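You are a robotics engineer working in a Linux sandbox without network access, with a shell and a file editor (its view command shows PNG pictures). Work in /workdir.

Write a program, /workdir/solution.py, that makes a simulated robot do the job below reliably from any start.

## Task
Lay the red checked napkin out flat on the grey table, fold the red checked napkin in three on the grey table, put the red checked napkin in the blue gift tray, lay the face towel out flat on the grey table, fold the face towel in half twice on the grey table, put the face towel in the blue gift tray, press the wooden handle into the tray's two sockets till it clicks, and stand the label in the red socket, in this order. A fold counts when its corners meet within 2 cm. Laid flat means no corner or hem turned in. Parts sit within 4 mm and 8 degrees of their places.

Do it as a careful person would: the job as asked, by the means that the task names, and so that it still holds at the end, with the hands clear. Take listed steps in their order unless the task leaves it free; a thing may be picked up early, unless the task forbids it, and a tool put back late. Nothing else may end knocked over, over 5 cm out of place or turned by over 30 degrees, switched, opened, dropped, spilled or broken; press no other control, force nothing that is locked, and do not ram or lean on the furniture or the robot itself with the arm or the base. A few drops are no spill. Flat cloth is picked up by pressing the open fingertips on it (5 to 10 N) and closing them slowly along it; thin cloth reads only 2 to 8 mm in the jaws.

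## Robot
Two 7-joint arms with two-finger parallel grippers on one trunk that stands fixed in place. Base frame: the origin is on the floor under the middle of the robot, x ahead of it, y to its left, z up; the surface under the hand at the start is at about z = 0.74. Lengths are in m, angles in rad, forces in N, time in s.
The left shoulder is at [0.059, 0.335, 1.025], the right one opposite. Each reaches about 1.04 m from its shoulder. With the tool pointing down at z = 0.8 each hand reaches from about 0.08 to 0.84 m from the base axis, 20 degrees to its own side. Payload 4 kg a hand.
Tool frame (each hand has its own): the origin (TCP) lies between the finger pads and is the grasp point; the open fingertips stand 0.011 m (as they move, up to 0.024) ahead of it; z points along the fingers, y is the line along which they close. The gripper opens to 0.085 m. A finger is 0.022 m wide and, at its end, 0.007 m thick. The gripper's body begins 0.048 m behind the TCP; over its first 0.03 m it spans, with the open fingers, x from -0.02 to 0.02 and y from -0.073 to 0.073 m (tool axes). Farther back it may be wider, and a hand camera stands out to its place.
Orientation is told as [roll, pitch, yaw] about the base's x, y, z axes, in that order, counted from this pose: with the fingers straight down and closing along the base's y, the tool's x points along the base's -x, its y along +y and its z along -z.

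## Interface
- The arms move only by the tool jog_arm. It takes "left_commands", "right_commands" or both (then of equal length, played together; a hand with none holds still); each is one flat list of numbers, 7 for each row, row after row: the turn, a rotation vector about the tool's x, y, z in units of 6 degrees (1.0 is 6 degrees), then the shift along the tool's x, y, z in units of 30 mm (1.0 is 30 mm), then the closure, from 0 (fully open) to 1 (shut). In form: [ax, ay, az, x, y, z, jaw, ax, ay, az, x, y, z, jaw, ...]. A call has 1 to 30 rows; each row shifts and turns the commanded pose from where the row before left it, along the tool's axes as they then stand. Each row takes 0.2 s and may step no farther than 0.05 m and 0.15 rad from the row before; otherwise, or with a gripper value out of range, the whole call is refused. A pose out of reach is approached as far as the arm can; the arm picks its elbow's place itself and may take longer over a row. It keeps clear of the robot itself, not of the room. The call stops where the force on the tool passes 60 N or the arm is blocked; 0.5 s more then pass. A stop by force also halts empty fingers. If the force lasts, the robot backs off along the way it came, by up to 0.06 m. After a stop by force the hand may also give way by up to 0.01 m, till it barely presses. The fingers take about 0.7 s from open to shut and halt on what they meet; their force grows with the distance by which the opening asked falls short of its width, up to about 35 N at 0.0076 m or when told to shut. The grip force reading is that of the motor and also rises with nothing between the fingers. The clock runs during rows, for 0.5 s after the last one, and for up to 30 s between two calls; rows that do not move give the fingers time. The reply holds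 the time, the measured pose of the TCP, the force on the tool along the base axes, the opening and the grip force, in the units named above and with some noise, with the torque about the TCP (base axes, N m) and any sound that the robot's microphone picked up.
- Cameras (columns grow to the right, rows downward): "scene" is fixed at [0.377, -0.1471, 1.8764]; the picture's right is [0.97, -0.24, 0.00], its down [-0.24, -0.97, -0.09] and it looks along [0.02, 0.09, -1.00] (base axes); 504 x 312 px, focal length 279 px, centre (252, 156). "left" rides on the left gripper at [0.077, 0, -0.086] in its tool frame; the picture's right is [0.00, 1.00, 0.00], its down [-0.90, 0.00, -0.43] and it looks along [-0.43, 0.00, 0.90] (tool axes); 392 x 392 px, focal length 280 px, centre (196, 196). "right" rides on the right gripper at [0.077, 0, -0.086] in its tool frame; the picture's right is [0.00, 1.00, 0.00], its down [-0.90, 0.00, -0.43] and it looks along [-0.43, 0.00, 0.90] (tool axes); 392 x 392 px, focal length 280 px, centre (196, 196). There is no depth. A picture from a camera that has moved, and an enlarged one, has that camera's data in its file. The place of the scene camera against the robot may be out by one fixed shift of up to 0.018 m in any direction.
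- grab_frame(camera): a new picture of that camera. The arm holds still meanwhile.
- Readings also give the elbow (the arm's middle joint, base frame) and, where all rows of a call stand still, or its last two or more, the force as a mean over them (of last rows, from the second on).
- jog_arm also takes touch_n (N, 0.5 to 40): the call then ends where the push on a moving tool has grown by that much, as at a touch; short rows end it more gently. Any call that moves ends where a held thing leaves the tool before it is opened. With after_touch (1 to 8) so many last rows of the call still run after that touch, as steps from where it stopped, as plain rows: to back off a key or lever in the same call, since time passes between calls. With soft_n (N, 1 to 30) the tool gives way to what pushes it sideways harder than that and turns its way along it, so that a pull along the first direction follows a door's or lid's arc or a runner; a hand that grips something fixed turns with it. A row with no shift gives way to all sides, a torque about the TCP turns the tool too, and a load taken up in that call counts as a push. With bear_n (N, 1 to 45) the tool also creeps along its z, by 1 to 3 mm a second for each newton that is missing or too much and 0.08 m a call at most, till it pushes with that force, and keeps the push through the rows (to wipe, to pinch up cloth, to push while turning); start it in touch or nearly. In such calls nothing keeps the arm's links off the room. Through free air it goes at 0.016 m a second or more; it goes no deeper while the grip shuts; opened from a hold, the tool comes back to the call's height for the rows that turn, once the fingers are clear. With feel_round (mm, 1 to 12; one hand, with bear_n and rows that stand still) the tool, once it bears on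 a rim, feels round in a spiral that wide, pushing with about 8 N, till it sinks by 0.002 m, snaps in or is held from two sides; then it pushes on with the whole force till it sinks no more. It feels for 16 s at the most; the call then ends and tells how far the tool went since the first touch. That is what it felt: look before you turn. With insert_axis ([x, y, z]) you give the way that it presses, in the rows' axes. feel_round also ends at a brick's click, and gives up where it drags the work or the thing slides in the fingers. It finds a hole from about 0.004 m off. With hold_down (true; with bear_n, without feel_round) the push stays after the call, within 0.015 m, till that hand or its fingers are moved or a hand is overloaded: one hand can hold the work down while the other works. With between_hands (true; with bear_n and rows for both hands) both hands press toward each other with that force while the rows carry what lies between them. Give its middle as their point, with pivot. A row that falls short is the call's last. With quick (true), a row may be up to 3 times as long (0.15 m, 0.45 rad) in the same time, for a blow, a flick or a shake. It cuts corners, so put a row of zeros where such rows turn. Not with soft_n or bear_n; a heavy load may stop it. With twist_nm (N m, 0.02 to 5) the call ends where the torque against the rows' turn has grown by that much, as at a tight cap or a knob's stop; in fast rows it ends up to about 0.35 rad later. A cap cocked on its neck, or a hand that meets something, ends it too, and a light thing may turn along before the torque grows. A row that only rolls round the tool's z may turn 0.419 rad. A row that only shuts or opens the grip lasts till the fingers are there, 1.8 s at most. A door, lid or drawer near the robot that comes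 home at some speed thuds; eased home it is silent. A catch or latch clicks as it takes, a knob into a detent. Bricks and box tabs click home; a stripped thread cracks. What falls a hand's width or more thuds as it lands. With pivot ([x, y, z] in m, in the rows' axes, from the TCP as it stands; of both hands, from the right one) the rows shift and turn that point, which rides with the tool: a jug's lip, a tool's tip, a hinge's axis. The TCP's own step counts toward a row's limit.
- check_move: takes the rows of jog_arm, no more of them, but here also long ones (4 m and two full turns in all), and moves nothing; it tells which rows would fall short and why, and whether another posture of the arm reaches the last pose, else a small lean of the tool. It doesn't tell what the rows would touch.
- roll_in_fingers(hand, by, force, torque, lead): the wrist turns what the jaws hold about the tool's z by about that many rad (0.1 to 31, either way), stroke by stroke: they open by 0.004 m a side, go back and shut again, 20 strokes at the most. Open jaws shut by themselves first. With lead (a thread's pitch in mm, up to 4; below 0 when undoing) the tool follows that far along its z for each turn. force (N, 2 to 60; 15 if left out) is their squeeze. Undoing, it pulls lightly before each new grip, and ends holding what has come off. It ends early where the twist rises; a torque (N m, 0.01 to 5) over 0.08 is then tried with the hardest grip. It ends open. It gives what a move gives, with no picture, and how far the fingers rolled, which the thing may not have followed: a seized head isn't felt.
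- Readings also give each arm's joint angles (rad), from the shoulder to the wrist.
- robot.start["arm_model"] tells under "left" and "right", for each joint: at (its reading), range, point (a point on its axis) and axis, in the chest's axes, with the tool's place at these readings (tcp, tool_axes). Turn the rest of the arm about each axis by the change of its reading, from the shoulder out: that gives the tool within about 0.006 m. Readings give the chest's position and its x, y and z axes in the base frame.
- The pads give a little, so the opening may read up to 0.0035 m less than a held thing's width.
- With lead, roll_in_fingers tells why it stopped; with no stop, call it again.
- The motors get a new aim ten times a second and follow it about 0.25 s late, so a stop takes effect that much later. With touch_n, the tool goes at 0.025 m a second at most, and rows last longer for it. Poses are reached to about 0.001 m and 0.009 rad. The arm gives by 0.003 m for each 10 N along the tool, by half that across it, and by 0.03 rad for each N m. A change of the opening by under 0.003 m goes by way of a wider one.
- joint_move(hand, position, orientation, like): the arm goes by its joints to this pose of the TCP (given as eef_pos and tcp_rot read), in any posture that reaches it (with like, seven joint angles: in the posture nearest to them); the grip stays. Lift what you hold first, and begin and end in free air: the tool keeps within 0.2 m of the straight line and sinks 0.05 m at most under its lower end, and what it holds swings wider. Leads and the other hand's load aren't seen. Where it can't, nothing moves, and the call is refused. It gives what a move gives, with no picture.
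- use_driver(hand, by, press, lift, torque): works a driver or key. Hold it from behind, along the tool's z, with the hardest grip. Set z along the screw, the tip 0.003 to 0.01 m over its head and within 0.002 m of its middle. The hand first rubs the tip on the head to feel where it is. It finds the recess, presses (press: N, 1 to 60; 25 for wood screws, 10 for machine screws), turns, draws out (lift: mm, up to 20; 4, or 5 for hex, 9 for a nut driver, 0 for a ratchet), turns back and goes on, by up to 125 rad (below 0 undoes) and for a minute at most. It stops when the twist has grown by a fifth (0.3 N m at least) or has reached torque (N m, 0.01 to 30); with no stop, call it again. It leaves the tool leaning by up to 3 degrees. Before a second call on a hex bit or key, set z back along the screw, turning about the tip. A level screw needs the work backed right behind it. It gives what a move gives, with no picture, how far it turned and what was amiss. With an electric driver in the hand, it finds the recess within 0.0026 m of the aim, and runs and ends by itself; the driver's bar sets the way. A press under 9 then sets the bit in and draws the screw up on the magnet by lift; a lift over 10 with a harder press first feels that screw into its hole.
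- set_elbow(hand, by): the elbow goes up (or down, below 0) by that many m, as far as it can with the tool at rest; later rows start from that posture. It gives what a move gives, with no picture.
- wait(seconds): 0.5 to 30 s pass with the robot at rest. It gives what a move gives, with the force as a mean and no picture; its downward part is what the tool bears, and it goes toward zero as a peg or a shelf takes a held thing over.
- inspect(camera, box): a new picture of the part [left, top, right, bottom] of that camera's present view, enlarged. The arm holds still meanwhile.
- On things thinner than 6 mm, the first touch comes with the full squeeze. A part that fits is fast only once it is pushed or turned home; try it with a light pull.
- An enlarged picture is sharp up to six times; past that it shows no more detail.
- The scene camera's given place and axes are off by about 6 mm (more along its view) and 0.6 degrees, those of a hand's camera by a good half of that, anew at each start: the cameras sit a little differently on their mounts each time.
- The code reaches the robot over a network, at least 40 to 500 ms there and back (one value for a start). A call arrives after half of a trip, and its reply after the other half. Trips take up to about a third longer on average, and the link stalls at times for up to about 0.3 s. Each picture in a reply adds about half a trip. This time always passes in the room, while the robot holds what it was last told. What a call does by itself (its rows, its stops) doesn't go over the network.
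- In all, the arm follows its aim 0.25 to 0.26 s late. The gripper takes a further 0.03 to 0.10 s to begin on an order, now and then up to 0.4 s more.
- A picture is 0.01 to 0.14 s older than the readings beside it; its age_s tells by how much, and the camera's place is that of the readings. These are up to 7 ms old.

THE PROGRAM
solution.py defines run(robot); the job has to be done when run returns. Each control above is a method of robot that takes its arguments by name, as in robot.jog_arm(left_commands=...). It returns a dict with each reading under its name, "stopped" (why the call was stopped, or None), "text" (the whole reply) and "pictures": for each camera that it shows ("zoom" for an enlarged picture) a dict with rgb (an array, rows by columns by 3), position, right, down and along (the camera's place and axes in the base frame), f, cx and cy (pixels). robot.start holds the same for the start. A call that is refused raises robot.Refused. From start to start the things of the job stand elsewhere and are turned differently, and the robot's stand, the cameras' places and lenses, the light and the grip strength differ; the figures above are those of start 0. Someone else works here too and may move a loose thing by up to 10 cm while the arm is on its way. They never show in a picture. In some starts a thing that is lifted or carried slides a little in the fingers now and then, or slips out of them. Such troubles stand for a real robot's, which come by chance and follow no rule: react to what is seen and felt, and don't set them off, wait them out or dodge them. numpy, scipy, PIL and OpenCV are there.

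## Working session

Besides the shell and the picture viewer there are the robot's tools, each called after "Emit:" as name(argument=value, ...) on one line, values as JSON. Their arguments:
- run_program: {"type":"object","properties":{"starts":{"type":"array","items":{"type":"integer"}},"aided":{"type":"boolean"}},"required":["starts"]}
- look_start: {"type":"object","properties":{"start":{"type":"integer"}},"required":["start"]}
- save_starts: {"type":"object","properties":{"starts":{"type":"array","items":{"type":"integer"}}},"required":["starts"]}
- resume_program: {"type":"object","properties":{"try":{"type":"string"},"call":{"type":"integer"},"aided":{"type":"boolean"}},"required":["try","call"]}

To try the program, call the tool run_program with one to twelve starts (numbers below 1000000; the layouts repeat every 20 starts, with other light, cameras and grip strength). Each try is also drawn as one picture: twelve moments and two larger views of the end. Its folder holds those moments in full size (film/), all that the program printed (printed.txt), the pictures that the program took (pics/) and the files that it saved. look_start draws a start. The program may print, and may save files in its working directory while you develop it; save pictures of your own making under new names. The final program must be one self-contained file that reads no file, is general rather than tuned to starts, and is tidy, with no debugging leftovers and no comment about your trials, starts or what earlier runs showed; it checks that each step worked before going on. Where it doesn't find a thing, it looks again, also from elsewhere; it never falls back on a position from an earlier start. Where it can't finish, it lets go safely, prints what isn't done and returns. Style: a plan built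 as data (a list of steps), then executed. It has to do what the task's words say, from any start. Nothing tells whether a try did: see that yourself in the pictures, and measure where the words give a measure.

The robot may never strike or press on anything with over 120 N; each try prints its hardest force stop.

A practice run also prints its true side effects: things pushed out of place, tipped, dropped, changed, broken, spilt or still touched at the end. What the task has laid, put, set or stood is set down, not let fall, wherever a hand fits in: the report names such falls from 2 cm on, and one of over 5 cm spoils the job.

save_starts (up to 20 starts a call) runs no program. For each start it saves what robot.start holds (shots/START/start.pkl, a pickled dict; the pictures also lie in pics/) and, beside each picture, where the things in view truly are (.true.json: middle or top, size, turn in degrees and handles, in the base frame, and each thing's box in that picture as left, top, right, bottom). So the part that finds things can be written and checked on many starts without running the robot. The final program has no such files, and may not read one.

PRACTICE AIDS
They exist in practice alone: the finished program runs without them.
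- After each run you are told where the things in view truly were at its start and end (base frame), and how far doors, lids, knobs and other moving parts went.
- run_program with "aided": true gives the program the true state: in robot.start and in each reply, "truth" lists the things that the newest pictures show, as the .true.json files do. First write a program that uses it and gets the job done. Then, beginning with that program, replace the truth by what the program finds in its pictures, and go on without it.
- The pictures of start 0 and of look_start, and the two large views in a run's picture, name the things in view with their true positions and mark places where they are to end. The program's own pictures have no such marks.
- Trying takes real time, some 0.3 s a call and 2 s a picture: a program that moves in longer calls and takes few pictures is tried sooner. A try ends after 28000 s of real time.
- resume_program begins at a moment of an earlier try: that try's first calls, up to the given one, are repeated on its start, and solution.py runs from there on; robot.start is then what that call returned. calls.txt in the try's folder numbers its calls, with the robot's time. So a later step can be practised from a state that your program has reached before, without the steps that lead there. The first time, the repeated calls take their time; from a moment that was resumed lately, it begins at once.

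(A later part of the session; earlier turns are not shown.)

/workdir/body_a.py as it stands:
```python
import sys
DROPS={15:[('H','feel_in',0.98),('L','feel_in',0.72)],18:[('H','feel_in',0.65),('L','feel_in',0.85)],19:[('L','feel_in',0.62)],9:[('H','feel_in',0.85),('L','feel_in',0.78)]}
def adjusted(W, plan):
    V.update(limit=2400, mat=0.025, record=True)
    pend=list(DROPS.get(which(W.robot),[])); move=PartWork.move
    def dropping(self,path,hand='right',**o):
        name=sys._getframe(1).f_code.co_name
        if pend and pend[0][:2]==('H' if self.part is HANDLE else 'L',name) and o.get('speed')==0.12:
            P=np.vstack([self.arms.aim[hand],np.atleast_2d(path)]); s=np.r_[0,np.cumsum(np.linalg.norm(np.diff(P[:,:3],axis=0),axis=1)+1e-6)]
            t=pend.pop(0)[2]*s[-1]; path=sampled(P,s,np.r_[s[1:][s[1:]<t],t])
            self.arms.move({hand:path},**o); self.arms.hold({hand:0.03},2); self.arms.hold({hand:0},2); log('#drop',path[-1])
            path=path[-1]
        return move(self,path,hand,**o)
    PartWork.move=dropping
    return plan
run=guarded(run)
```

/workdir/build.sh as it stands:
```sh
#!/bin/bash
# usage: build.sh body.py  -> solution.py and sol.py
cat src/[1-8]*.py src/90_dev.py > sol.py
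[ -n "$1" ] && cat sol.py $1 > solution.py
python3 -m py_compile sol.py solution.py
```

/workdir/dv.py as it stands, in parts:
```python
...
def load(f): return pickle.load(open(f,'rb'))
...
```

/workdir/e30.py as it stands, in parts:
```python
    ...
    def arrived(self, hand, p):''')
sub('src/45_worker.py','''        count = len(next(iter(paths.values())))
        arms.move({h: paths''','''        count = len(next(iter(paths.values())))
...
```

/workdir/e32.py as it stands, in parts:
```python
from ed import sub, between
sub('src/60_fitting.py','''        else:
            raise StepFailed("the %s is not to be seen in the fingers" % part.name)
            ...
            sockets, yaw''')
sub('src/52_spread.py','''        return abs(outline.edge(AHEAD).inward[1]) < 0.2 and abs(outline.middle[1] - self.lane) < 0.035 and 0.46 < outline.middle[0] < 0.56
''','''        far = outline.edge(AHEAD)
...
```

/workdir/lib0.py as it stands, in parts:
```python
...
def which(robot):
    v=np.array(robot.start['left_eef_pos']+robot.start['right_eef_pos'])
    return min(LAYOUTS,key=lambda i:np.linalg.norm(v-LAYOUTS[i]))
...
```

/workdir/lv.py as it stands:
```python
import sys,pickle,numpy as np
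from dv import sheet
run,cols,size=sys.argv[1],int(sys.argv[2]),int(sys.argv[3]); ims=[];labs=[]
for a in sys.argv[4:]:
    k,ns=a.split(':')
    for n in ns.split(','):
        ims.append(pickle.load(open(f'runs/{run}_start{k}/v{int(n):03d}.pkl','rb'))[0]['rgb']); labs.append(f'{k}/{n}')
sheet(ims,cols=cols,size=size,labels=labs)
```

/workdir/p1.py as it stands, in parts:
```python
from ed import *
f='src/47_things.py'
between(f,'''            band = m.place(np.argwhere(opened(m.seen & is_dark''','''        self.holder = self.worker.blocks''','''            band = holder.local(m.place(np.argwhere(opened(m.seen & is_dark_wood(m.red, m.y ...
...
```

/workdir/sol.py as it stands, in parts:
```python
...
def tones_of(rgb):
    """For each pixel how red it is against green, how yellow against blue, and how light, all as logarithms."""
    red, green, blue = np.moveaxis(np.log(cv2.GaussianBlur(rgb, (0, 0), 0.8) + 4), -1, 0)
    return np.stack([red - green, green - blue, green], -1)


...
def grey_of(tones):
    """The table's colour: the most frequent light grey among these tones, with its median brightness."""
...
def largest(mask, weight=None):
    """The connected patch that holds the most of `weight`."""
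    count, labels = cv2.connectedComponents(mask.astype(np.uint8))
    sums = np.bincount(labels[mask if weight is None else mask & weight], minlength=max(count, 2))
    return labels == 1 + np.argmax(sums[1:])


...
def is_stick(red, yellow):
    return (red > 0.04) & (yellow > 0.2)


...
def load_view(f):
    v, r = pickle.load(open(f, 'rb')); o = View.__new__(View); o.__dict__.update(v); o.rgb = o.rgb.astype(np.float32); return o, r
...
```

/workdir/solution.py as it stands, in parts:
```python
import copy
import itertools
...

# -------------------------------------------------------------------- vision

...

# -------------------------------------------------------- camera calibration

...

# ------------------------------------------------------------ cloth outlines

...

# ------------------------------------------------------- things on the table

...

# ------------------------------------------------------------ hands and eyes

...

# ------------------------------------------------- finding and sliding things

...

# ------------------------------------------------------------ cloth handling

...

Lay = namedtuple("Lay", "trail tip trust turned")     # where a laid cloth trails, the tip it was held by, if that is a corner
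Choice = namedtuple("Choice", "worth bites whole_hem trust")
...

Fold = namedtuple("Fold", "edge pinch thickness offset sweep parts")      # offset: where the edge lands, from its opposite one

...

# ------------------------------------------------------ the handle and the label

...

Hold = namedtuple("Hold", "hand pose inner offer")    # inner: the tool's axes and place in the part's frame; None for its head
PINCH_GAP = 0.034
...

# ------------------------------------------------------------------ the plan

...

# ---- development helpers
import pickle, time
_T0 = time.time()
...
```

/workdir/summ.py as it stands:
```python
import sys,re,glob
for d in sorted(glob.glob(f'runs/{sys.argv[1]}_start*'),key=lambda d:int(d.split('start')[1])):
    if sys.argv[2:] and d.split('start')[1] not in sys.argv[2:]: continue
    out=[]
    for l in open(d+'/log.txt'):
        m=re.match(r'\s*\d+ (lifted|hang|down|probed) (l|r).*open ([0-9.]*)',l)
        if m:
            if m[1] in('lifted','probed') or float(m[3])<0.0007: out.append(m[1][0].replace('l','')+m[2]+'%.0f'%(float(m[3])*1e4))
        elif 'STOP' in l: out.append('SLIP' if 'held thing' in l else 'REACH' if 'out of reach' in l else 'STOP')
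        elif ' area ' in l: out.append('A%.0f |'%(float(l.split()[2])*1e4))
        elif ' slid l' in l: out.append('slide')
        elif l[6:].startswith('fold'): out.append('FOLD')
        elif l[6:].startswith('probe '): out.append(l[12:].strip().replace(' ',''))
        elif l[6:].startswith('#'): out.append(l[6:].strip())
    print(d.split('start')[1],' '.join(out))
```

```bash
cd /workdir; cat > t40.py <<'E'
import pickle,types,sol,numpy as np
for k in [161,164,165,167,169,170,171,172,175,177,178,179]:
    s=pickle.load(open(f'shots/{k}/start.pkl','rb'))
    print(k,k%20,sol.which(types.SimpleNamespace(start=s)),np.round(s['left_eef_pos']+s['right_eef_pos'],3))
E
python3 t40.py; cat dv.py; cat runs/027_start0/printed.txt; head -20 runs/027_start0/calls.txt; tail -5 runs/025_start0/calls.txt;  tail -3 runs/025_start0/log.txt; python3 -c "
import json;print(json.dumps(json.load(open('shots/164/pics/000_scene.true.json')))[:3500])"
```

```text
161 1 5 [ 0.427  0.171  1.086  0.499 -0.216  1.007]
164 4 19 [ 0.407  0.214  1.084  0.414 -0.201  1.075]
165 5 9 [ 0.506  0.198  1.029  0.418 -0.192  1.097]
167 7 15 [ 0.493  0.23   1.024  0.478 -0.259  1.024]
169 9 17 [ 0.507  0.195  1.005  0.436 -0.146  1.092]
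170 10 4 [ 0.485  0.245  1.06   0.515 -0.174  1.012]
171 11 15 [ 0.501  0.21   1.056  0.478 -0.26   1.018]
172 12 14 [ 0.479  0.256  0.996  0.5   -0.214  1.028]
175 15 18 [ 0.497  0.219  1.031  0.512 -0.182  1.034]
177 17 19 [ 0.423  0.18   1.083  0.434 -0.151  1.083]
178 18 0 [ 0.49   0.234  1.057  0.435 -0.149  1.1  ]
179 19 10 [ 0.43   0.164  1.089  0.435 -0.148  1.086]
import sys,glob,pickle,numpy as np,cv2
from PIL import Image, ImageDraw
def load(f): return pickle.load(open(f,'rb'))
def sheet(ims,out='tmp/m.png',cols=6,size=None,labels=None):
    ims=[Image.fromarray(np.asarray(i).astype(np.uint8)).convert('RGB') for i in ims]
    if size: ims=[im.resize((size,int(im.height*size/im.width)),Image.LANCZOS) for im in ims]
    w=max(i.width for i in ims);h=max(i.height for i in ims); cols=min(cols,len(ims))
    W=Image.new('RGB',(w*cols,h*((len(ims)+cols-1)//cols)))
    for k,im in enumerate(ims):
        W.paste(im,((k%cols)*w,(k//cols)*h))
        if labels:
            d=ImageDraw.Draw(W); d.rectangle([(k%cols)*w,(k//cols)*h,(k%cols)*w+6*len(labels[k])+4,(k//cols)*h+12],fill=(0,0,0)); d.text(((k%cols)*w+2,(k//cols)*h),labels[k],fill=(255,255,255))
    W.save(out)
def lab(f): return f.split('/')[-2].split('start')[-1]+'/'+f.split('/')[-1][:-4]
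if __name__=='__main__':
    fs=sys.argv[3:]
    sheet([load(f)[0]['rgb'] if f.endswith('pkl') else np.array(Image.open(f).convert('RGB')) for f in fs],cols=int(sys.argv[1]),size=int(sys.argv[2]),labels=[lab(f.replace('/pics','')) for f in fs])
1 3.2 s jog_arm
2 3.3 s grab_frame
3 5.6 s jog_arm
4 5.7 s grab_frame
5 6.0 s inspect
6 9.4 s jog_arm
7 9.5 s grab_frame
8 9.9 s inspect
9 12.6 s jog_arm
10 12.7 s grab_frame
11 14.7 s jog_arm
12 14.8 s grab_frame
13 15.1 s inspect
14 17.0 s jog_arm
15 17.1 s grab_frame
16 20.5 s jog_arm
17 20.6 s grab_frame
18 20.9 s inspect
19 25.5 s jog_arm
20 28.3 s jog_arm
346 627.4 s inspect
347 631.0 s jog_arm
348 631.1 s inspect
349 634.2 s jog_arm
350 634.3 s inspect
 1832 true (12 129 138 -1 z38) (-3 160 17 122 z17) (157 2 -1 134 z16) (135 6 129 4 z34) [[0.575, -0.491, 0.778], [0.602, -0.369, 0.757], [0.443, -0.355, 0.756], [0.452, -0.485, 0.774]] top 0.788
 1836 #tray 54
 1839 #tray 55
{"time_s": 0.0, "things": [{"name": "red checked napkin", "centre": [0.412, 0.219, 0.768], "corners": [[0.488, 0.262, 0.795], [0.357, 0.258, 0.744], [0.354, 0.166, 0.744], [0.435, 0.153, 0.746]], "top_z": 0.822, "box": [312, 141, 358, 186]}, {"name": "grey table", "top": [0.605, -0.1, 0.74], "size": [1.28, 0.65], "yaw": -90.0}, {"name": "blue gift tray", "top": [0.5, -0.415, 0.743], "size": [0.182, 0.34], "yaw": -90.0}, {"name": "face towel", "centre": [0.636, 0.223, 0.76], "corners": [[0.737, 0.332, 0.754], [0.683, 0.354, 0.748], [0.522, 0.136, 0.759], [0.706, 0.112, 0.746]], "top_z": 0.803, "box": [299, 198, 384, 283]}, {"name": "label", "centre": [0.588, 0.031, 0.79], "size": [0.05, 0.005, 0.09], "yaw": -76.0, "tilt": 2, "foot_top_z": [0.744, 0.836], "box": [264, 214, 282, 220]}, {"name": "tray handle", "centre": [0.623, -0.124, 0.819], "size": [0.235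, 0.007, 0.147], "yaw": -76.0, "tilt": 3, "foot_top_z": [0.745, 0.892], "box": [174, 217, 259, 240]}, {"name": "woven table mat", "centre": [0.398, 0.238, 0.741], "size": [0.19, 0.19, 0.003], "yaw": -82.0, "tilt": 0, "foot_top_z": [0.74, 0.743], "box": [305, 128, 377, 194]}, {"name": "gift tray", "centre": [0.492, -0.415, 0.769], "size": [0.246, 0.37, 0.058], "yaw": -90.0, "tilt": 0, "foot_top_z": [0.74, 0.797], "box": [75, 118, 165, 245]}, {"name": "trimmings holder", "centre": [0.62, -0.1, 0.752], "size": [0.313, 0.05, 0.024], "yaw": -76.0, "tilt": 0, "foot_top_z": [0.74, 0.764], "box": [171, 209, 281, 249]}, {"name": "woven table mat", "centre": [0.648, 0.201, 0.741], "size": [0.19, 0.19, 0.003], "yaw": -81.0, "tilt": 0, "foot_top_z": [0.74, 0.743], "box": [293, 206, 359, 281]}]}
```

```bash
cd /workdir; cat > split.py <<'E'
import os
s=open('old/sol_032.py').read()
marks=[('10_core','import copy'),('20_view','# -------------------------------------------------------------------- vision'),
('25_calibrate','# -------------------------------------------------------- camera calibration'),('30_outline','# ------------------------------------------------------------ cloth outlines'),
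('40_room','# ------------------------------------------------------- things on the table'),('45_worker','# ------------------------------------------------------------ hands and eyes'),
('47_things','# ------------------------------------------------- finding and sliding things'),('50_cloth','# ------------------------------------------------------------ cloth handling'),
('52_spread','Lay = namedtuple'),('54_fold','Fold = namedtuple'),('58_parts','# ------------------------------------------------------ the handle and the label'),
('59_fallen','Hold = namedtuple'),('60_fitting','FEELS = '),('70_plan','# ------------------------------------------------------------------ the plan'),('90_dev','\n# ---- development helpers')]
os.makedirs('src',exist_ok=True)
idx=[s.index(m) for _,m in marks]+[len(s)]
for (n,_),a,b in zip(marks,idx,idx[1:]): open(f'src/{n}.py','w').write(s[a:b])
open('body_a.py','w').write(open('old/solution_032.py').read()[len(s):])
E
python3 split.py; ./build.sh body_a.py; cmp solution.py old/solution_032.py && echo same; for d in old/src_02[5-9] old/src_03*; do echo $d $(ls $d | wc -l) $(cat $d/* | md5sum); done; grep -n -A14 "def release" runs/027_start0/solution.py; cat old/body_025.py; python3 summ.py 025 | cut -c1-900
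```

```text
same
old/src_025 10 e2e440db30d638cd50ef982ccbc296d9 -
old/src_027 0 d41d8cd98f00b204e9800998ecf8427e -
old/src_028 0 d41d8cd98f00b204e9800998ecf8427e -
old/src_029 0 d41d8cd98f00b204e9800998ecf8427e -
old/src_030 0 d41d8cd98f00b204e9800998ecf8427e -
old/src_031 0 d41d8cd98f00b204e9800998ecf8427e -
old/src_032 0 d41d8cd98f00b204e9800998ecf8427e -
1431:    def release(self, hands, outward, sweep):
1432-        """Opens the fingers, and lets the inner one tip the standing fold outward."""
1433-        arms = self.arms
1434-        arms.hold({h: 0.02 if sweep else 0.05 for h in hands})
1435-        if sweep:
1436-            arms.move({h: shifted(arms.aim[h], *(outward * sweep)) for h in hands}, speed=0.05)
1437-        middle = np.mean([arms.aim[h][:2] for h in hands], axis=0)
1438-        arms.move({h: [shifted(arms.aim[h], dz=0.05), shifted(arms.aim[h], *(0.03 * unit(arms.aim[h][:2] - middle)), 0.14)] for h in hands})
1439-
1440-    def fold_in_half(self, outline, edge, pinch, thickness, beyond):
1441-        side, level = self.cloth.side, self.cloth.thickness * self.layers * 2
1442-        grip = self.steady_grip(edge.bites(0.014), pinch, edge.inward * (side - 2 * (pinch.margin + pinch.gap)))
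1443-        if not self.take_or_leave(grip, thickness):
1444-            return False
1445-        radius = side / 2 - pinch.margin - pinch.gap
def seen(F):
    o=F.look(); draw(o,[],'o'); return o
def oblique(F,xy,outward,hand,yaw,tag,r=0.05,z=0.75,d=0.22,h=0.2):
    W=F.worker; t=np.r_[xy,z]
    W.go({hand:camera_at(t+np.r_[unit(outward)*d,h],t,yaw)},{hand:FULL_OPENING})
    W.close_up(hand,t,r); log('#'+tag,_N[0])
def ends(F,o,which=(1,-1)):
    for s in which: oblique(F,o.edge(s*LEFT).middle,s*LEFT,'left' if s>0 else 'right',0.5*s,'end',0.06,d=0.22 if s>0 else 0.17,h=0.2)
def napkin(W,F,tray,k):
    o=F.spread()
    if not F.fold_in_three(o): return log('#nofold')
    o=seen(F); ends(F,o,[1])
    if k%4:
        F.smooth(o,np.linspace(-0.117,0.117,5)); log('#smooth'); o=seen(F); ends(F,o,[1])
    scoop=[Pinch(0.05,-0.006,8,0.13),Pinch(0.037,-0.006,8,0.17),Pinch(0.028,-0.006,8,0.22)][k%3]
    for s in (1,-1):
        log('#scoop',scoop.gap)
        if not F.carry_to(o,s*LEFT,np.array([0.52,-0.115]),QUARTER,TABLE_Z,scoop,0.0026): log('#nocarry')
        o=seen(F); ends(F,o,[s])
    if not F.carry_to(o,LEFT,tray.middle,tray.angle,TRAY_FLOOR,scoop,0.0026): return log('#nocarry')
    o=seen(F); oblique(F,o.edge(AHEAD).middle,AHEAD,'right',-1.57,'tray',0.06,d=0.1,h=0.25)
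    return True
def towel(W,F,tray,k,beyond):
    o=F.spread()
    way=AHEAD
    if not F.fold_in_half(o,o.edge(way),TOWEL.pinch,0.0006,-0.002): return log('#nofold1')
    o=seen(F); log('#b',beyond)
    if not F.fold_in_half(o,o.edge(LEFT),HEM_SCOOP,0.0055,beyond): return log('#nofold2')
    o=seen(F); e=o.edge(-LEFT); c=min(e.ends,key=lambda p:p@way)
    oblique(F,c,-LEFT-0.4*way,'right',-0.3,'stack',0.04)
    if not F.carry_to(o,LEFT,tray.middle,tray.angle,TRAY_FLOOR+0.008,SQUARE_SCOOP,0.008): return log('#nocarry')
    o=seen(F)
    for s in (1,-1): oblique(F,o.edge(s*AHEAD).middle,s*AHEAD,'right',-1.57,'tray',0.08,0.76,d=0.16,h=0.22)
    return True
def tray_blocks(W,t):
    W.blocks.pop('gift tray')
    for s in (1,-1):
        W.blocks['side',s]=Block(t.at(0,s*0.0955),t.angle,0.358,0.01,0.797); W.blocks['end',s]=Block(t.at(s*0.175),t.angle,0.01,0.2,0.797)
        W.blocks['socket',s]=Block(t.at(0,s*0.11),t.angle,0.02,0.026,0.792)
    W.blocks['red']=Block(t.at(-0.185),t.angle,0.016,0.016,0.792)
@guarded
def run(robot):
    W=Worker(robot); A=W.arms; k=which(robot)
    cached_calibration(W); push_holder(W)
    tray=Block((0.5,-0.415),0,0.36,0.2,0.797); tray_blocks(W,tray)
    V.update(limit=480,lenient=370,rise=1.0,meet=0.0,sweep=0.025,traysweep=0.025,tilt=0.25)
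    if True:
        F=Folding(W,NAPKIN); F.at=np.array((0.42,0.22))
        try:
            while not napkin(W,F,tray,k): pass
        except StepFailed as e: return log('#'+str(e))
    V.update(limit=560,lenient=1e9)
    F=Folding(W,TOWEL); F.at=np.array((0.62,0.22))
    for i in range(4):
        if A.reading['time']>500: break
        try: towel(W,F,tray,k,0.003)
        except StepFailed as e: return log('#'+str(e))
0 A129 | l15 A227 | l25 r20 A275 | l29 r0 r4 r14 A430 | l19 r20 A619 | #slide slide A695 | FOLD l21 r16 # hems [0.0086, 0.0088] A221 | #end 17 #scoop 0.05 FOLD r38 A261 | #end 20 #scoop 0.05 FOLD r80 A355 | #end 23 FOLD r29 A369 | #tray 26 A373 | l0 l30 SLIP hl0 A246 | l27 SLIP hl2 A186 | l30 A302 | l75 r42 A556 | l75 r38 A628 | #slide slide A640 | l49 r39 A763 | #slide slide A775 | FOLD l39 r38 A395 | #b 0.003 FOLD l53 r82 l44 l64 A203 | #stack 51 FOLD r155 A204 | #tray 54 #tray 55
1 A135 | l25 A274 | l33 r20 A495 | l22 r18 A626 | #slide slide A699 | FOLD l23 r23 # hems [0.0005, 0.0109] A237 | #end 15 #smooth A254 | #end 18 #scoop 0.037 FOLD r20 r22 r16 #nocarry A254 | #end 21 #scoop 0.037 #nocarry A254 | #end 24 FOLD r22 r28 A221 | #tray 27 A364 | SLIP l0 l31 SLIP hl4 A204 | l68 r0 r32 A306 | l26 r39 A751 | FOLD l44 r32 A379 | #b 0.003 FOLD l76 r83 A199 | #stack 41 FOLD r132 A204 | #tray 44 #tray 45 A204 | r1 r29 A328 | l68 r31 A692 | #the face towel does not come to lie flat
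2 A139 | l25 A194 | l18 r20 A350 | l21 r17 A450 | l22 r20 A291 | l27 r21 A468 | l16 r21 A601 | #slide slide A670 | #rub23 True A672 | l20 r19 #flip A585 | #rub21 True #rub10 True #rub18 True A618 | l15 r19 A691 | #slide slide A700 | FOLD l24 r20 # hems [0.0025, 0.0039] A216 | #end 32 #smooth A237 | #end 35 #scoop 0.028 FOLD r16 r17 r18 #nocarry A237 | #end 38 #scoop 0.028 FOLD r13 r20 r34 A270 | #end 41 FOLD r15 r15 r16 #nocarry A266 | #the red checked napkin does not come to lie flat
3 A138 | l38 A165 | l14 A253 | l19 r39 A462 | l6 r20 hl6 A237 | l22 r19 A211 | l18 A218 | l26 r14 A269 | l23 r13 A566 | #slide slide A645 | #rub16 True A652 | l19 r20 A618 | #slide slide A673 | FOLD l20 r20 # hems [0.0057, 0.0066] A227 | #end 31 #smooth A233 | #end 34 #scoop 0.05 FOLD r39 A273 | #end 37 #scoop 0.05 FOLD r52 A289 | #end 40 FOLD r31 A261 | #tray 43
4 A129 | l17 A267 | l61 r29 A351 | l32 r0 r16 A542 | l31 r21 A541 | l27 r15 A539 | l21 r17 A657 | #slide slide A693 | #rub15 True A695 | FOLD l22 r2 r29 # hems [0.0051, 0.0081] A251 | #end 23 #scoop 0.037 FOLD r19 r16 r20 #nocarry A237 | #end 26 #scoop 0.037 FOLD r32 A307 | #end 29 FOLD r21 r25 r22 #nocarry A295 | l22 r44 A411 | #the red checked napkin does not come to lie flat
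5 A141 | l18 A238 | r24 A284 | l23 r16 A463 | l15 r23 A541 | l23 r77 A600 | #slide slide A678 | #rub16 True A679 | #rub10 True A681 | l20 r0 r16 #flip A583 | #rub11 True A591 | l21 r23 A691 | #slide slide A707 | FOLD l21 r19 # hems [0.0126, 0.0107] A196 | #end 31 #smooth A192 | #end 34 #scoop 0.028 FOLD r17 r0 r15 #nocarry A194 | #end 37 #scoop 0.028 #nocarry A194 | #end 40 FOLD r17 r24 r18 #nocarry A193 | #the red checked napkin does not come to lie flat
6 A135 | l19 A231 | l31 r28 A384 | l1 r20 l24 A257 | l22 r22 A418 | l22 r21 A536 | l22 r22 A633 | #slide slide A653 | #rub35 True #rub20 True A653 | l17 r20 #flip A607 | #rub24 True #rub19 True A633 | #rub11 True A637 | l20 r16 A667 | #slide slide A693 | FOLD l20 r23 # hems [0.0025, -0.0029] A227 | #end 34 #smooth A238 | #end 37 #scoop 0.05 FOLD r33 A224 | #end 40 #scoop 0.05 FOLD r29 A226 | #end 43 FOLD r32 A219 | #tray 46
7 A134 | l18 A292 | l18 r18 A619 | #slide slide A658 | #rub14 True #rub13 True #rub40 True A671 | l19 r25 A674 | #slide slide A694 | #rub18 True A695 | FOLD l20 r20 # hems [0.0058, 0.0109] A225 | #end 22 #smooth A244 | #end 25 #scoop 0.037 FOLD r24 r26 A245 | #end 28 #scoop 0.037 FOLD r22 r20 r26 A277 | #end 31 FOLD
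8 A131 | l20 A210 | l26 r6 hr6 A204 | l27 r20 A255 | l24 r28 A378 | l27 r16 A529 | l22 r21 A625 | #slide slide A650 | #rub13 True #rub13 True A650 | #rub10 True A652 | l20 r20 #flip A523 | SLIP l0 r23 l21 A619 | #slide slide A656 | #rub9 True #rub9 True A658 | l20 r20 A653 | #slide slide A672 | FOLD l16 r20 # hems [0.01, 0.0111] A203 | #end 37 #scoop 0.028 FOLD r20 r22 r23 #nocarry A196 | #end 40 #scoop 0.028 #nocarry A196 | #end 43 FOLD r18 r16 r18 #nocarry A191 | #the red checked napkin does not come to lie flat
9 A131 | l21 A188 | l27 A236 | SLIP l0 r24 l25 A363 | l22 r20 A437 | l14 r0 r17 A589 | #slide slide A635 | #rub11 True #rub11 True #rub36 True #rub10 True A635 | #rub13 True #rub32 True #rub9 True A647 | l17 r23 #flip A552 | #rub12 True A559 | l21 r22 A654 | #slide slide A692 | FOLD l16 r15 # hems [0.0061, 0.0052] A222 | #end 31 #smooth A220 | #end 34 #scoop 0.05 FOLD r37 A222 | #end 37 #scoop 0.05 FOLD r26 A317 | #end 40 FOLD r50 A313 | #tray 43
10 A161 | l17 A204 | l20 r27 A345 | l22 r11 A274 | l18 r21 A426 | l24 r15 A481 | l16 r17 A522 | l20 r15 A642 | #slide slide A680 | FOLD l19 r15 # hems [0.0094, 0.0031] A250 | #end 23 #smooth A254 | #end 26 #scoop 0.037 FOLD r15 r15 r17 #nocarry A222 | #end 29 #scoop 0.037 FOLD r22 r29 A260 | #end 32 FOLD r19 r19 r20 #nocarry A276 | #the red checked napkin does not come to lie flat
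11 A148 | l23 A207 | l21 A205 | l29 r21 A286 | l15 r24 A411 | l18 r16 A378 | l21 r19 A543 | l14 r14 A658 | #slide slide A678 | #rub21 True A673 | l15 r18 #flip A577 | #rub23 True A572 | l20 r16 A633 | #slide slide A676 | FOLD l21 r15 # hems [0.0051, 0.0042] A221 | #end 34 #smooth A230 | #end 37 #scoop 0.028 FOLD r17 r0 r15 #nocarry A228 | #end 40 #scoop 0.028 #nocarry A228 | #end 43 FOLD r22 r0 r0 #nocarry A222 | #the red checked napkin does not come to lie flatcat: 'old/src_027/*': No such file or directory
cat: 'old/src_028/*': No such file or directory
cat: 'old/src_029/*': No such file or directory
cat: 'old/src_030/*': No such file or directory
cat: 'old/src_031/*': No such file or directory
cat: 'old/src_032/*': No such file or directory
```

```bash
cd /workdir; grep -h "gripped\|pinched" runs/02[67]*/log.txt | awk '{print $2,$3,$5}{for(i=1;i<NF;i++) if($i=="open") print "   ",$(i+1)}' | paste - - | awk '{printf "%s:%s ", $3,$4}'; echo; python3 lv.py 027 9 170 0:$(seq -s, 1 40)
```

```text
30.1:0.0146 30.1:0.0144 52.0:0.014 52.0:0.0144 85.1:0.007 143.8:0.0047 191.3:0.0501 29.6:0.0155 29.6:0.0151 51.7:0.0152 51.7:0.015 83.9:0.0068 135.8:0.0046 190.0:0.0501 32.7:0.0153 32.7:0.0159 55.7:0.0148 55.7:0.0145 89.7:0.007 138.8:0.0047 181.7:0.0501 36.1:0.0146 36.1:0.0147 71.8:0.0148 71.8:0.0158 107.9:0.007 159.3:0.005 216.9:0.0499 38.7:0.0153 38.7:0.0156 74.5:0.0152 74.5:0.0142 113.8:0.0068 167.3:0.0049 226.4:0.05 33.3:0.0147 33.3:0.0147 56.9:0.0143 56.9:0.0142 90.8:0.0068 
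```

View /workdir/tmp/m.png

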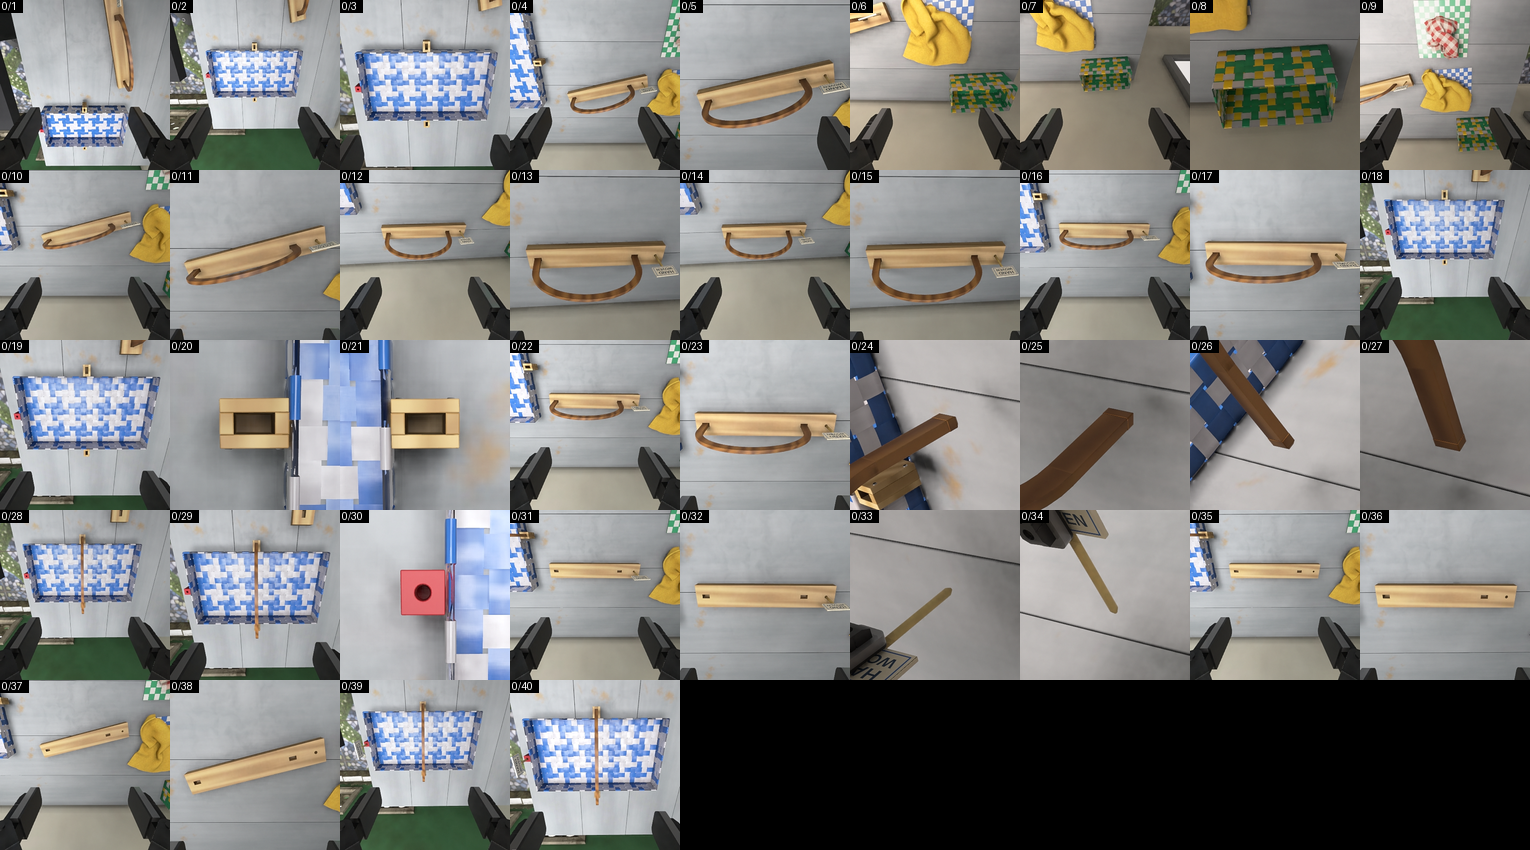

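```bash
cd /workdir; cat > t41.py <<'E'
import sol,glob,numpy as np,cv2
from sol import *
import matplotlib
E
python3 t41.py 2>&1 | tail -1; cat > t41.py <<'E'
import glob,numpy as np,cv2
from sol import *
def tn(v):
    t=tones_of(v.rgb); return np.moveaxis(t-grey_of(t[v.free>0]),-1,0)
def st(r,y,l,m):
    m=cv2.erode(m.astype(np.uint8),np.ones((3,3)))>0
    if m.sum()<10: return None
    f=lambda a:np.round(np.percentile(a[m],[3,25,50,75,97]),2).tolist()
    return m.sum(),'r',f(r),'y',f(y),'r/y',f(r/np.maximum(y,1e-3)),'l',f(l)
for d in sorted(glob.glob('runs/027_start*')):
    fs=sorted(glob.glob(d+'/v*.pkl')); print(d)
    done=set()
    for f in fs:
        v,rd=load_view(f); r,y,l=tn(v)
        if 0.002<rd['right_opening']<0.0055 and v.f>500:
            print(' stick',st(r,y,l,largest(is_stick(r,y)&(v.free>0))))
        tw=cv2.morphologyEx(((y>0.6)&(r>-0.02)&(r<0.38*y)).astype(np.uint8),cv2.MORPH_OPEN,np.ones((15,15)))>0
        if tw.sum()>8000 and 't' not in done:
            done.add('t'); print(' towel',st(r,y,l,ndimage.binary_fill_holes(tw)))
    v,rd=load_view(fs[-1]); r,y,l=tn(v); print(' handle',st(r,y,l,largest(is_stick(r,y)&(v.free>0))))
E
python3 t41.py
```

```text
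ModuleNotFoundError: No module named 'matplotlib'
runs/027_start0
 towel (np.int64(16892), 'r', [0.12, 0.17, 0.19, 0.22, 0.28], 'y', [0.8, 0.9, 0.92, 0.94, 1.16], 'r/y', [0.15, 0.18, 0.21, 0.23, 0.26], 'l', [-0.37, 0.07, 0.17, 0.26, 0.35])
 stick (np.int64(3252), 'r', [0.13, 0.14, 0.15, 0.15, 0.17], 'y', [0.36, 0.41, 0.42, 0.43, 0.45], 'r/y', [0.3, 0.33, 0.35, 0.37, 0.4], 'l', [-0.79, -0.48, -0.45, -0.42, -0.37])
 stick (np.int64(3494), 'r', [0.14, 0.15, 0.16, 0.17, 0.19], 'y', [0.36, 0.42, 0.44, 0.45, 0.46], 'r/y', [0.34, 0.36, 0.38, 0.4, 0.43], 'l', [-0.82, -0.51, -0.48, -0.46, -0.42])
 handle (np.int64(651), 'r', [0.16, 0.22, 0.32, 0.37, 0.4], 'y', [0.26, 0.29, 0.35, 0.45, 0.54], 'r/y', [0.56, 0.69, 0.8, 0.9, 1.1], 'l', [-0.91, -0.68, -0.5, -0.29, -0.03])
runs/027_start10
 towel (np.int64(17585), 'r', [0.19, 0.21, 0.23, 0.25, 0.28], 'y', [0.88, 0.92, 0.94, 0.97, 1.1], 'r/y', [0.21, 0.23, 0.24, 0.25, 0.27], 'l', [-0.26, 0.06, 0.15, 0.22, 0.29])
 stick (np.int64(3661), 'r', [0.15, 0.17, 0.18, 0.18, 0.19], 'y', [0.37, 0.43, 0.43, 0.44, 0.45], 'r/y', [0.37, 0.4, 0.41, 0.43, 0.45], 'l', [-0.13, -0.02, 0.02, 0.04, 0.06])
 stick (np.int64(3803), 'r', [0.17, 0.18, 0.18, 0.19, 0.2], 'y', [0.38, 0.44, 0.45, 0.46, 0.49], 'r/y', [0.37, 0.39, 0.41, 0.42, 0.46], 'l', [-0.23, -0.13, -0.06, -0.01, 0.03])
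 handle (np.int64(1228), 'r', [0.2, 0.3, 0.34, 0.35, 0.38], 'y', [0.26, 0.33, 0.37, 0.42, 0.51], 'r/y', [0.61, 0.73, 0.86, 1.0, 1.2], 'l', [-0.56, -0.42, -0.31, -0.22, -0.1])
runs/027_start2
 towel (np.int64(17974), 'r', [0.2, 0.23, 0.23, 0.24, 0.28], 'y', [0.89, 0.92, 0.94, 0.97, 1.16], 'r/y', [0.22, 0.24, 0.25, 0.26, 0.27], 'l', [-0.32, 0.02, 0.13, 0.26, 0.38])
 stick (np.int64(3385), 'r', [0.12, 0.13, 0.13, 0.14, 0.16], 'y', [0.36, 0.41, 0.43, 0.44, 0.46], 'r/y', [0.27, 0.3, 0.32, 0.34, 0.37], 'l', [-0.75, -0.43, -0.4, -0.38, -0.34])
 stick (np.int64(3589), 'r', [0.12, 0.14, 0.15, 0.16, 0.17], 'y', [0.36, 0.43, 0.44, 0.45, 0.47], 'r/y', [0.27, 0.31, 0.33, 0.36, 0.39], 'l', [-0.86, -0.52, -0.48, -0.45, -0.41])
 handle (np.int64(628), 'r', [0.18, 0.24, 0.33, 0.37, 0.41], 'y', [0.27, 0.3, 0.37, 0.47, 0.54], 'r/y', [0.65, 0.71, 0.79, 0.87, 1.1], 'l', [-0.85, -0.62, -0.45, -0.3, 0.0])
runs/027_start5
 towel (np.int64(17476), 'r', [0.21, 0.23, 0.24, 0.25, 0.29], 'y', [0.87, 0.91, 0.93, 0.95, 1.14], 'r/y', [0.23, 0.25, 0.26, 0.26, 0.27], 'l', [-0.33, 0.06, 0.15, 0.2, 0.27])
 stick (np.int64(3457), 'r', [0.14, 0.16, 0.16, 0.17, 0.19], 'y', [0.38, 0.44, 0.46, 0.47, 0.49], 'r/y', [0.32, 0.35, 0.36, 0.38, 0.4], 'l', [-0.33, -0.15, -0.08, -0.0, 0.06])
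 stick (np.int64(3706), 'r', [0.16, 0.17, 0.18, 0.19, 0.2], 'y', [0.4, 0.48, 0.49, 0.5, 0.51], 'r/y', [0.34, 0.36, 0.37, 0.38, 0.42], 'l', [-0.53, -0.27, -0.24, -0.21, -0.12])
 handle (np.int64(1154), 'r', [0.21, 0.3, 0.34, 0.36, 0.39], 'y', [0.27, 0.34, 0.39, 0.46, 0.51], 'r/y', [0.61, 0.71, 0.81, 0.94, 1.17], 'l', [-0.64, -0.44, -0.33, -0.23, 0.03])
runs/027_start7
 towel (np.int64(16027), 'r', [0.17, 0.21, 0.23, 0.24, 0.28], 'y', [0.87, 0.91, 0.93, 0.96, 1.12], 'r/y', [0.19, 0.22, 0.24, 0.25, 0.27], 'l', [-0.3, 0.07, 0.17, 0.22, 0.3])
 stick (np.int64(3375), 'r', [0.14, 0.15, 0.16, 0.17, 0.18], 'y', [0.37, 0.43, 0.45, 0.45, 0.47], 'r/y', [0.33, 0.35, 0.36, 0.38, 0.41], 'l', [-0.34, -0.17, -0.12, -0.04, 0.03])
 stick (np.int64(3635), 'r', [0.14, 0.16, 0.17, 0.17, 0.19], 'y', [0.38, 0.45, 0.47, 0.48, 0.49], 'r/y', [0.32, 0.34, 0.36, 0.38, 0.41], 'l', [-0.5, -0.32, -0.28, -0.24, -0.17])
 handle (np.int64(1066), 'r', [0.2, 0.3, 0.33, 0.36, 0.39], 'y', [0.27, 0.33, 0.38, 0.44, 0.5], 'r/y', [0.62, 0.74, 0.83, 0.94, 1.13], 'l', [-0.7, -0.48, -0.34, -0.25, -0.03])
runs/027_start9
 towel (np.int64(16205), 'r', [0.19, 0.22, 0.23, 0.25, 0.28], 'y', [0.88, 0.92, 0.94, 0.97, 1.14], 'r/y', [0.2, 0.24, 0.25, 0.25, 0.27], 'l', [-0.33, 0.04, 0.15, 0.2, 0.28])
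 handle (np.int64(3851), 'r', [0.19, 0.27, 0.31, 0.33, 0.36], 'y', [0.23, 0.35, 0.39, 0.48, 0.57], 'r/y', [0.44, 0.65, 0.75, 0.84, 1.07], 'l', [-0.82, -0.66, -0.56, -0.44, -0.38])
```

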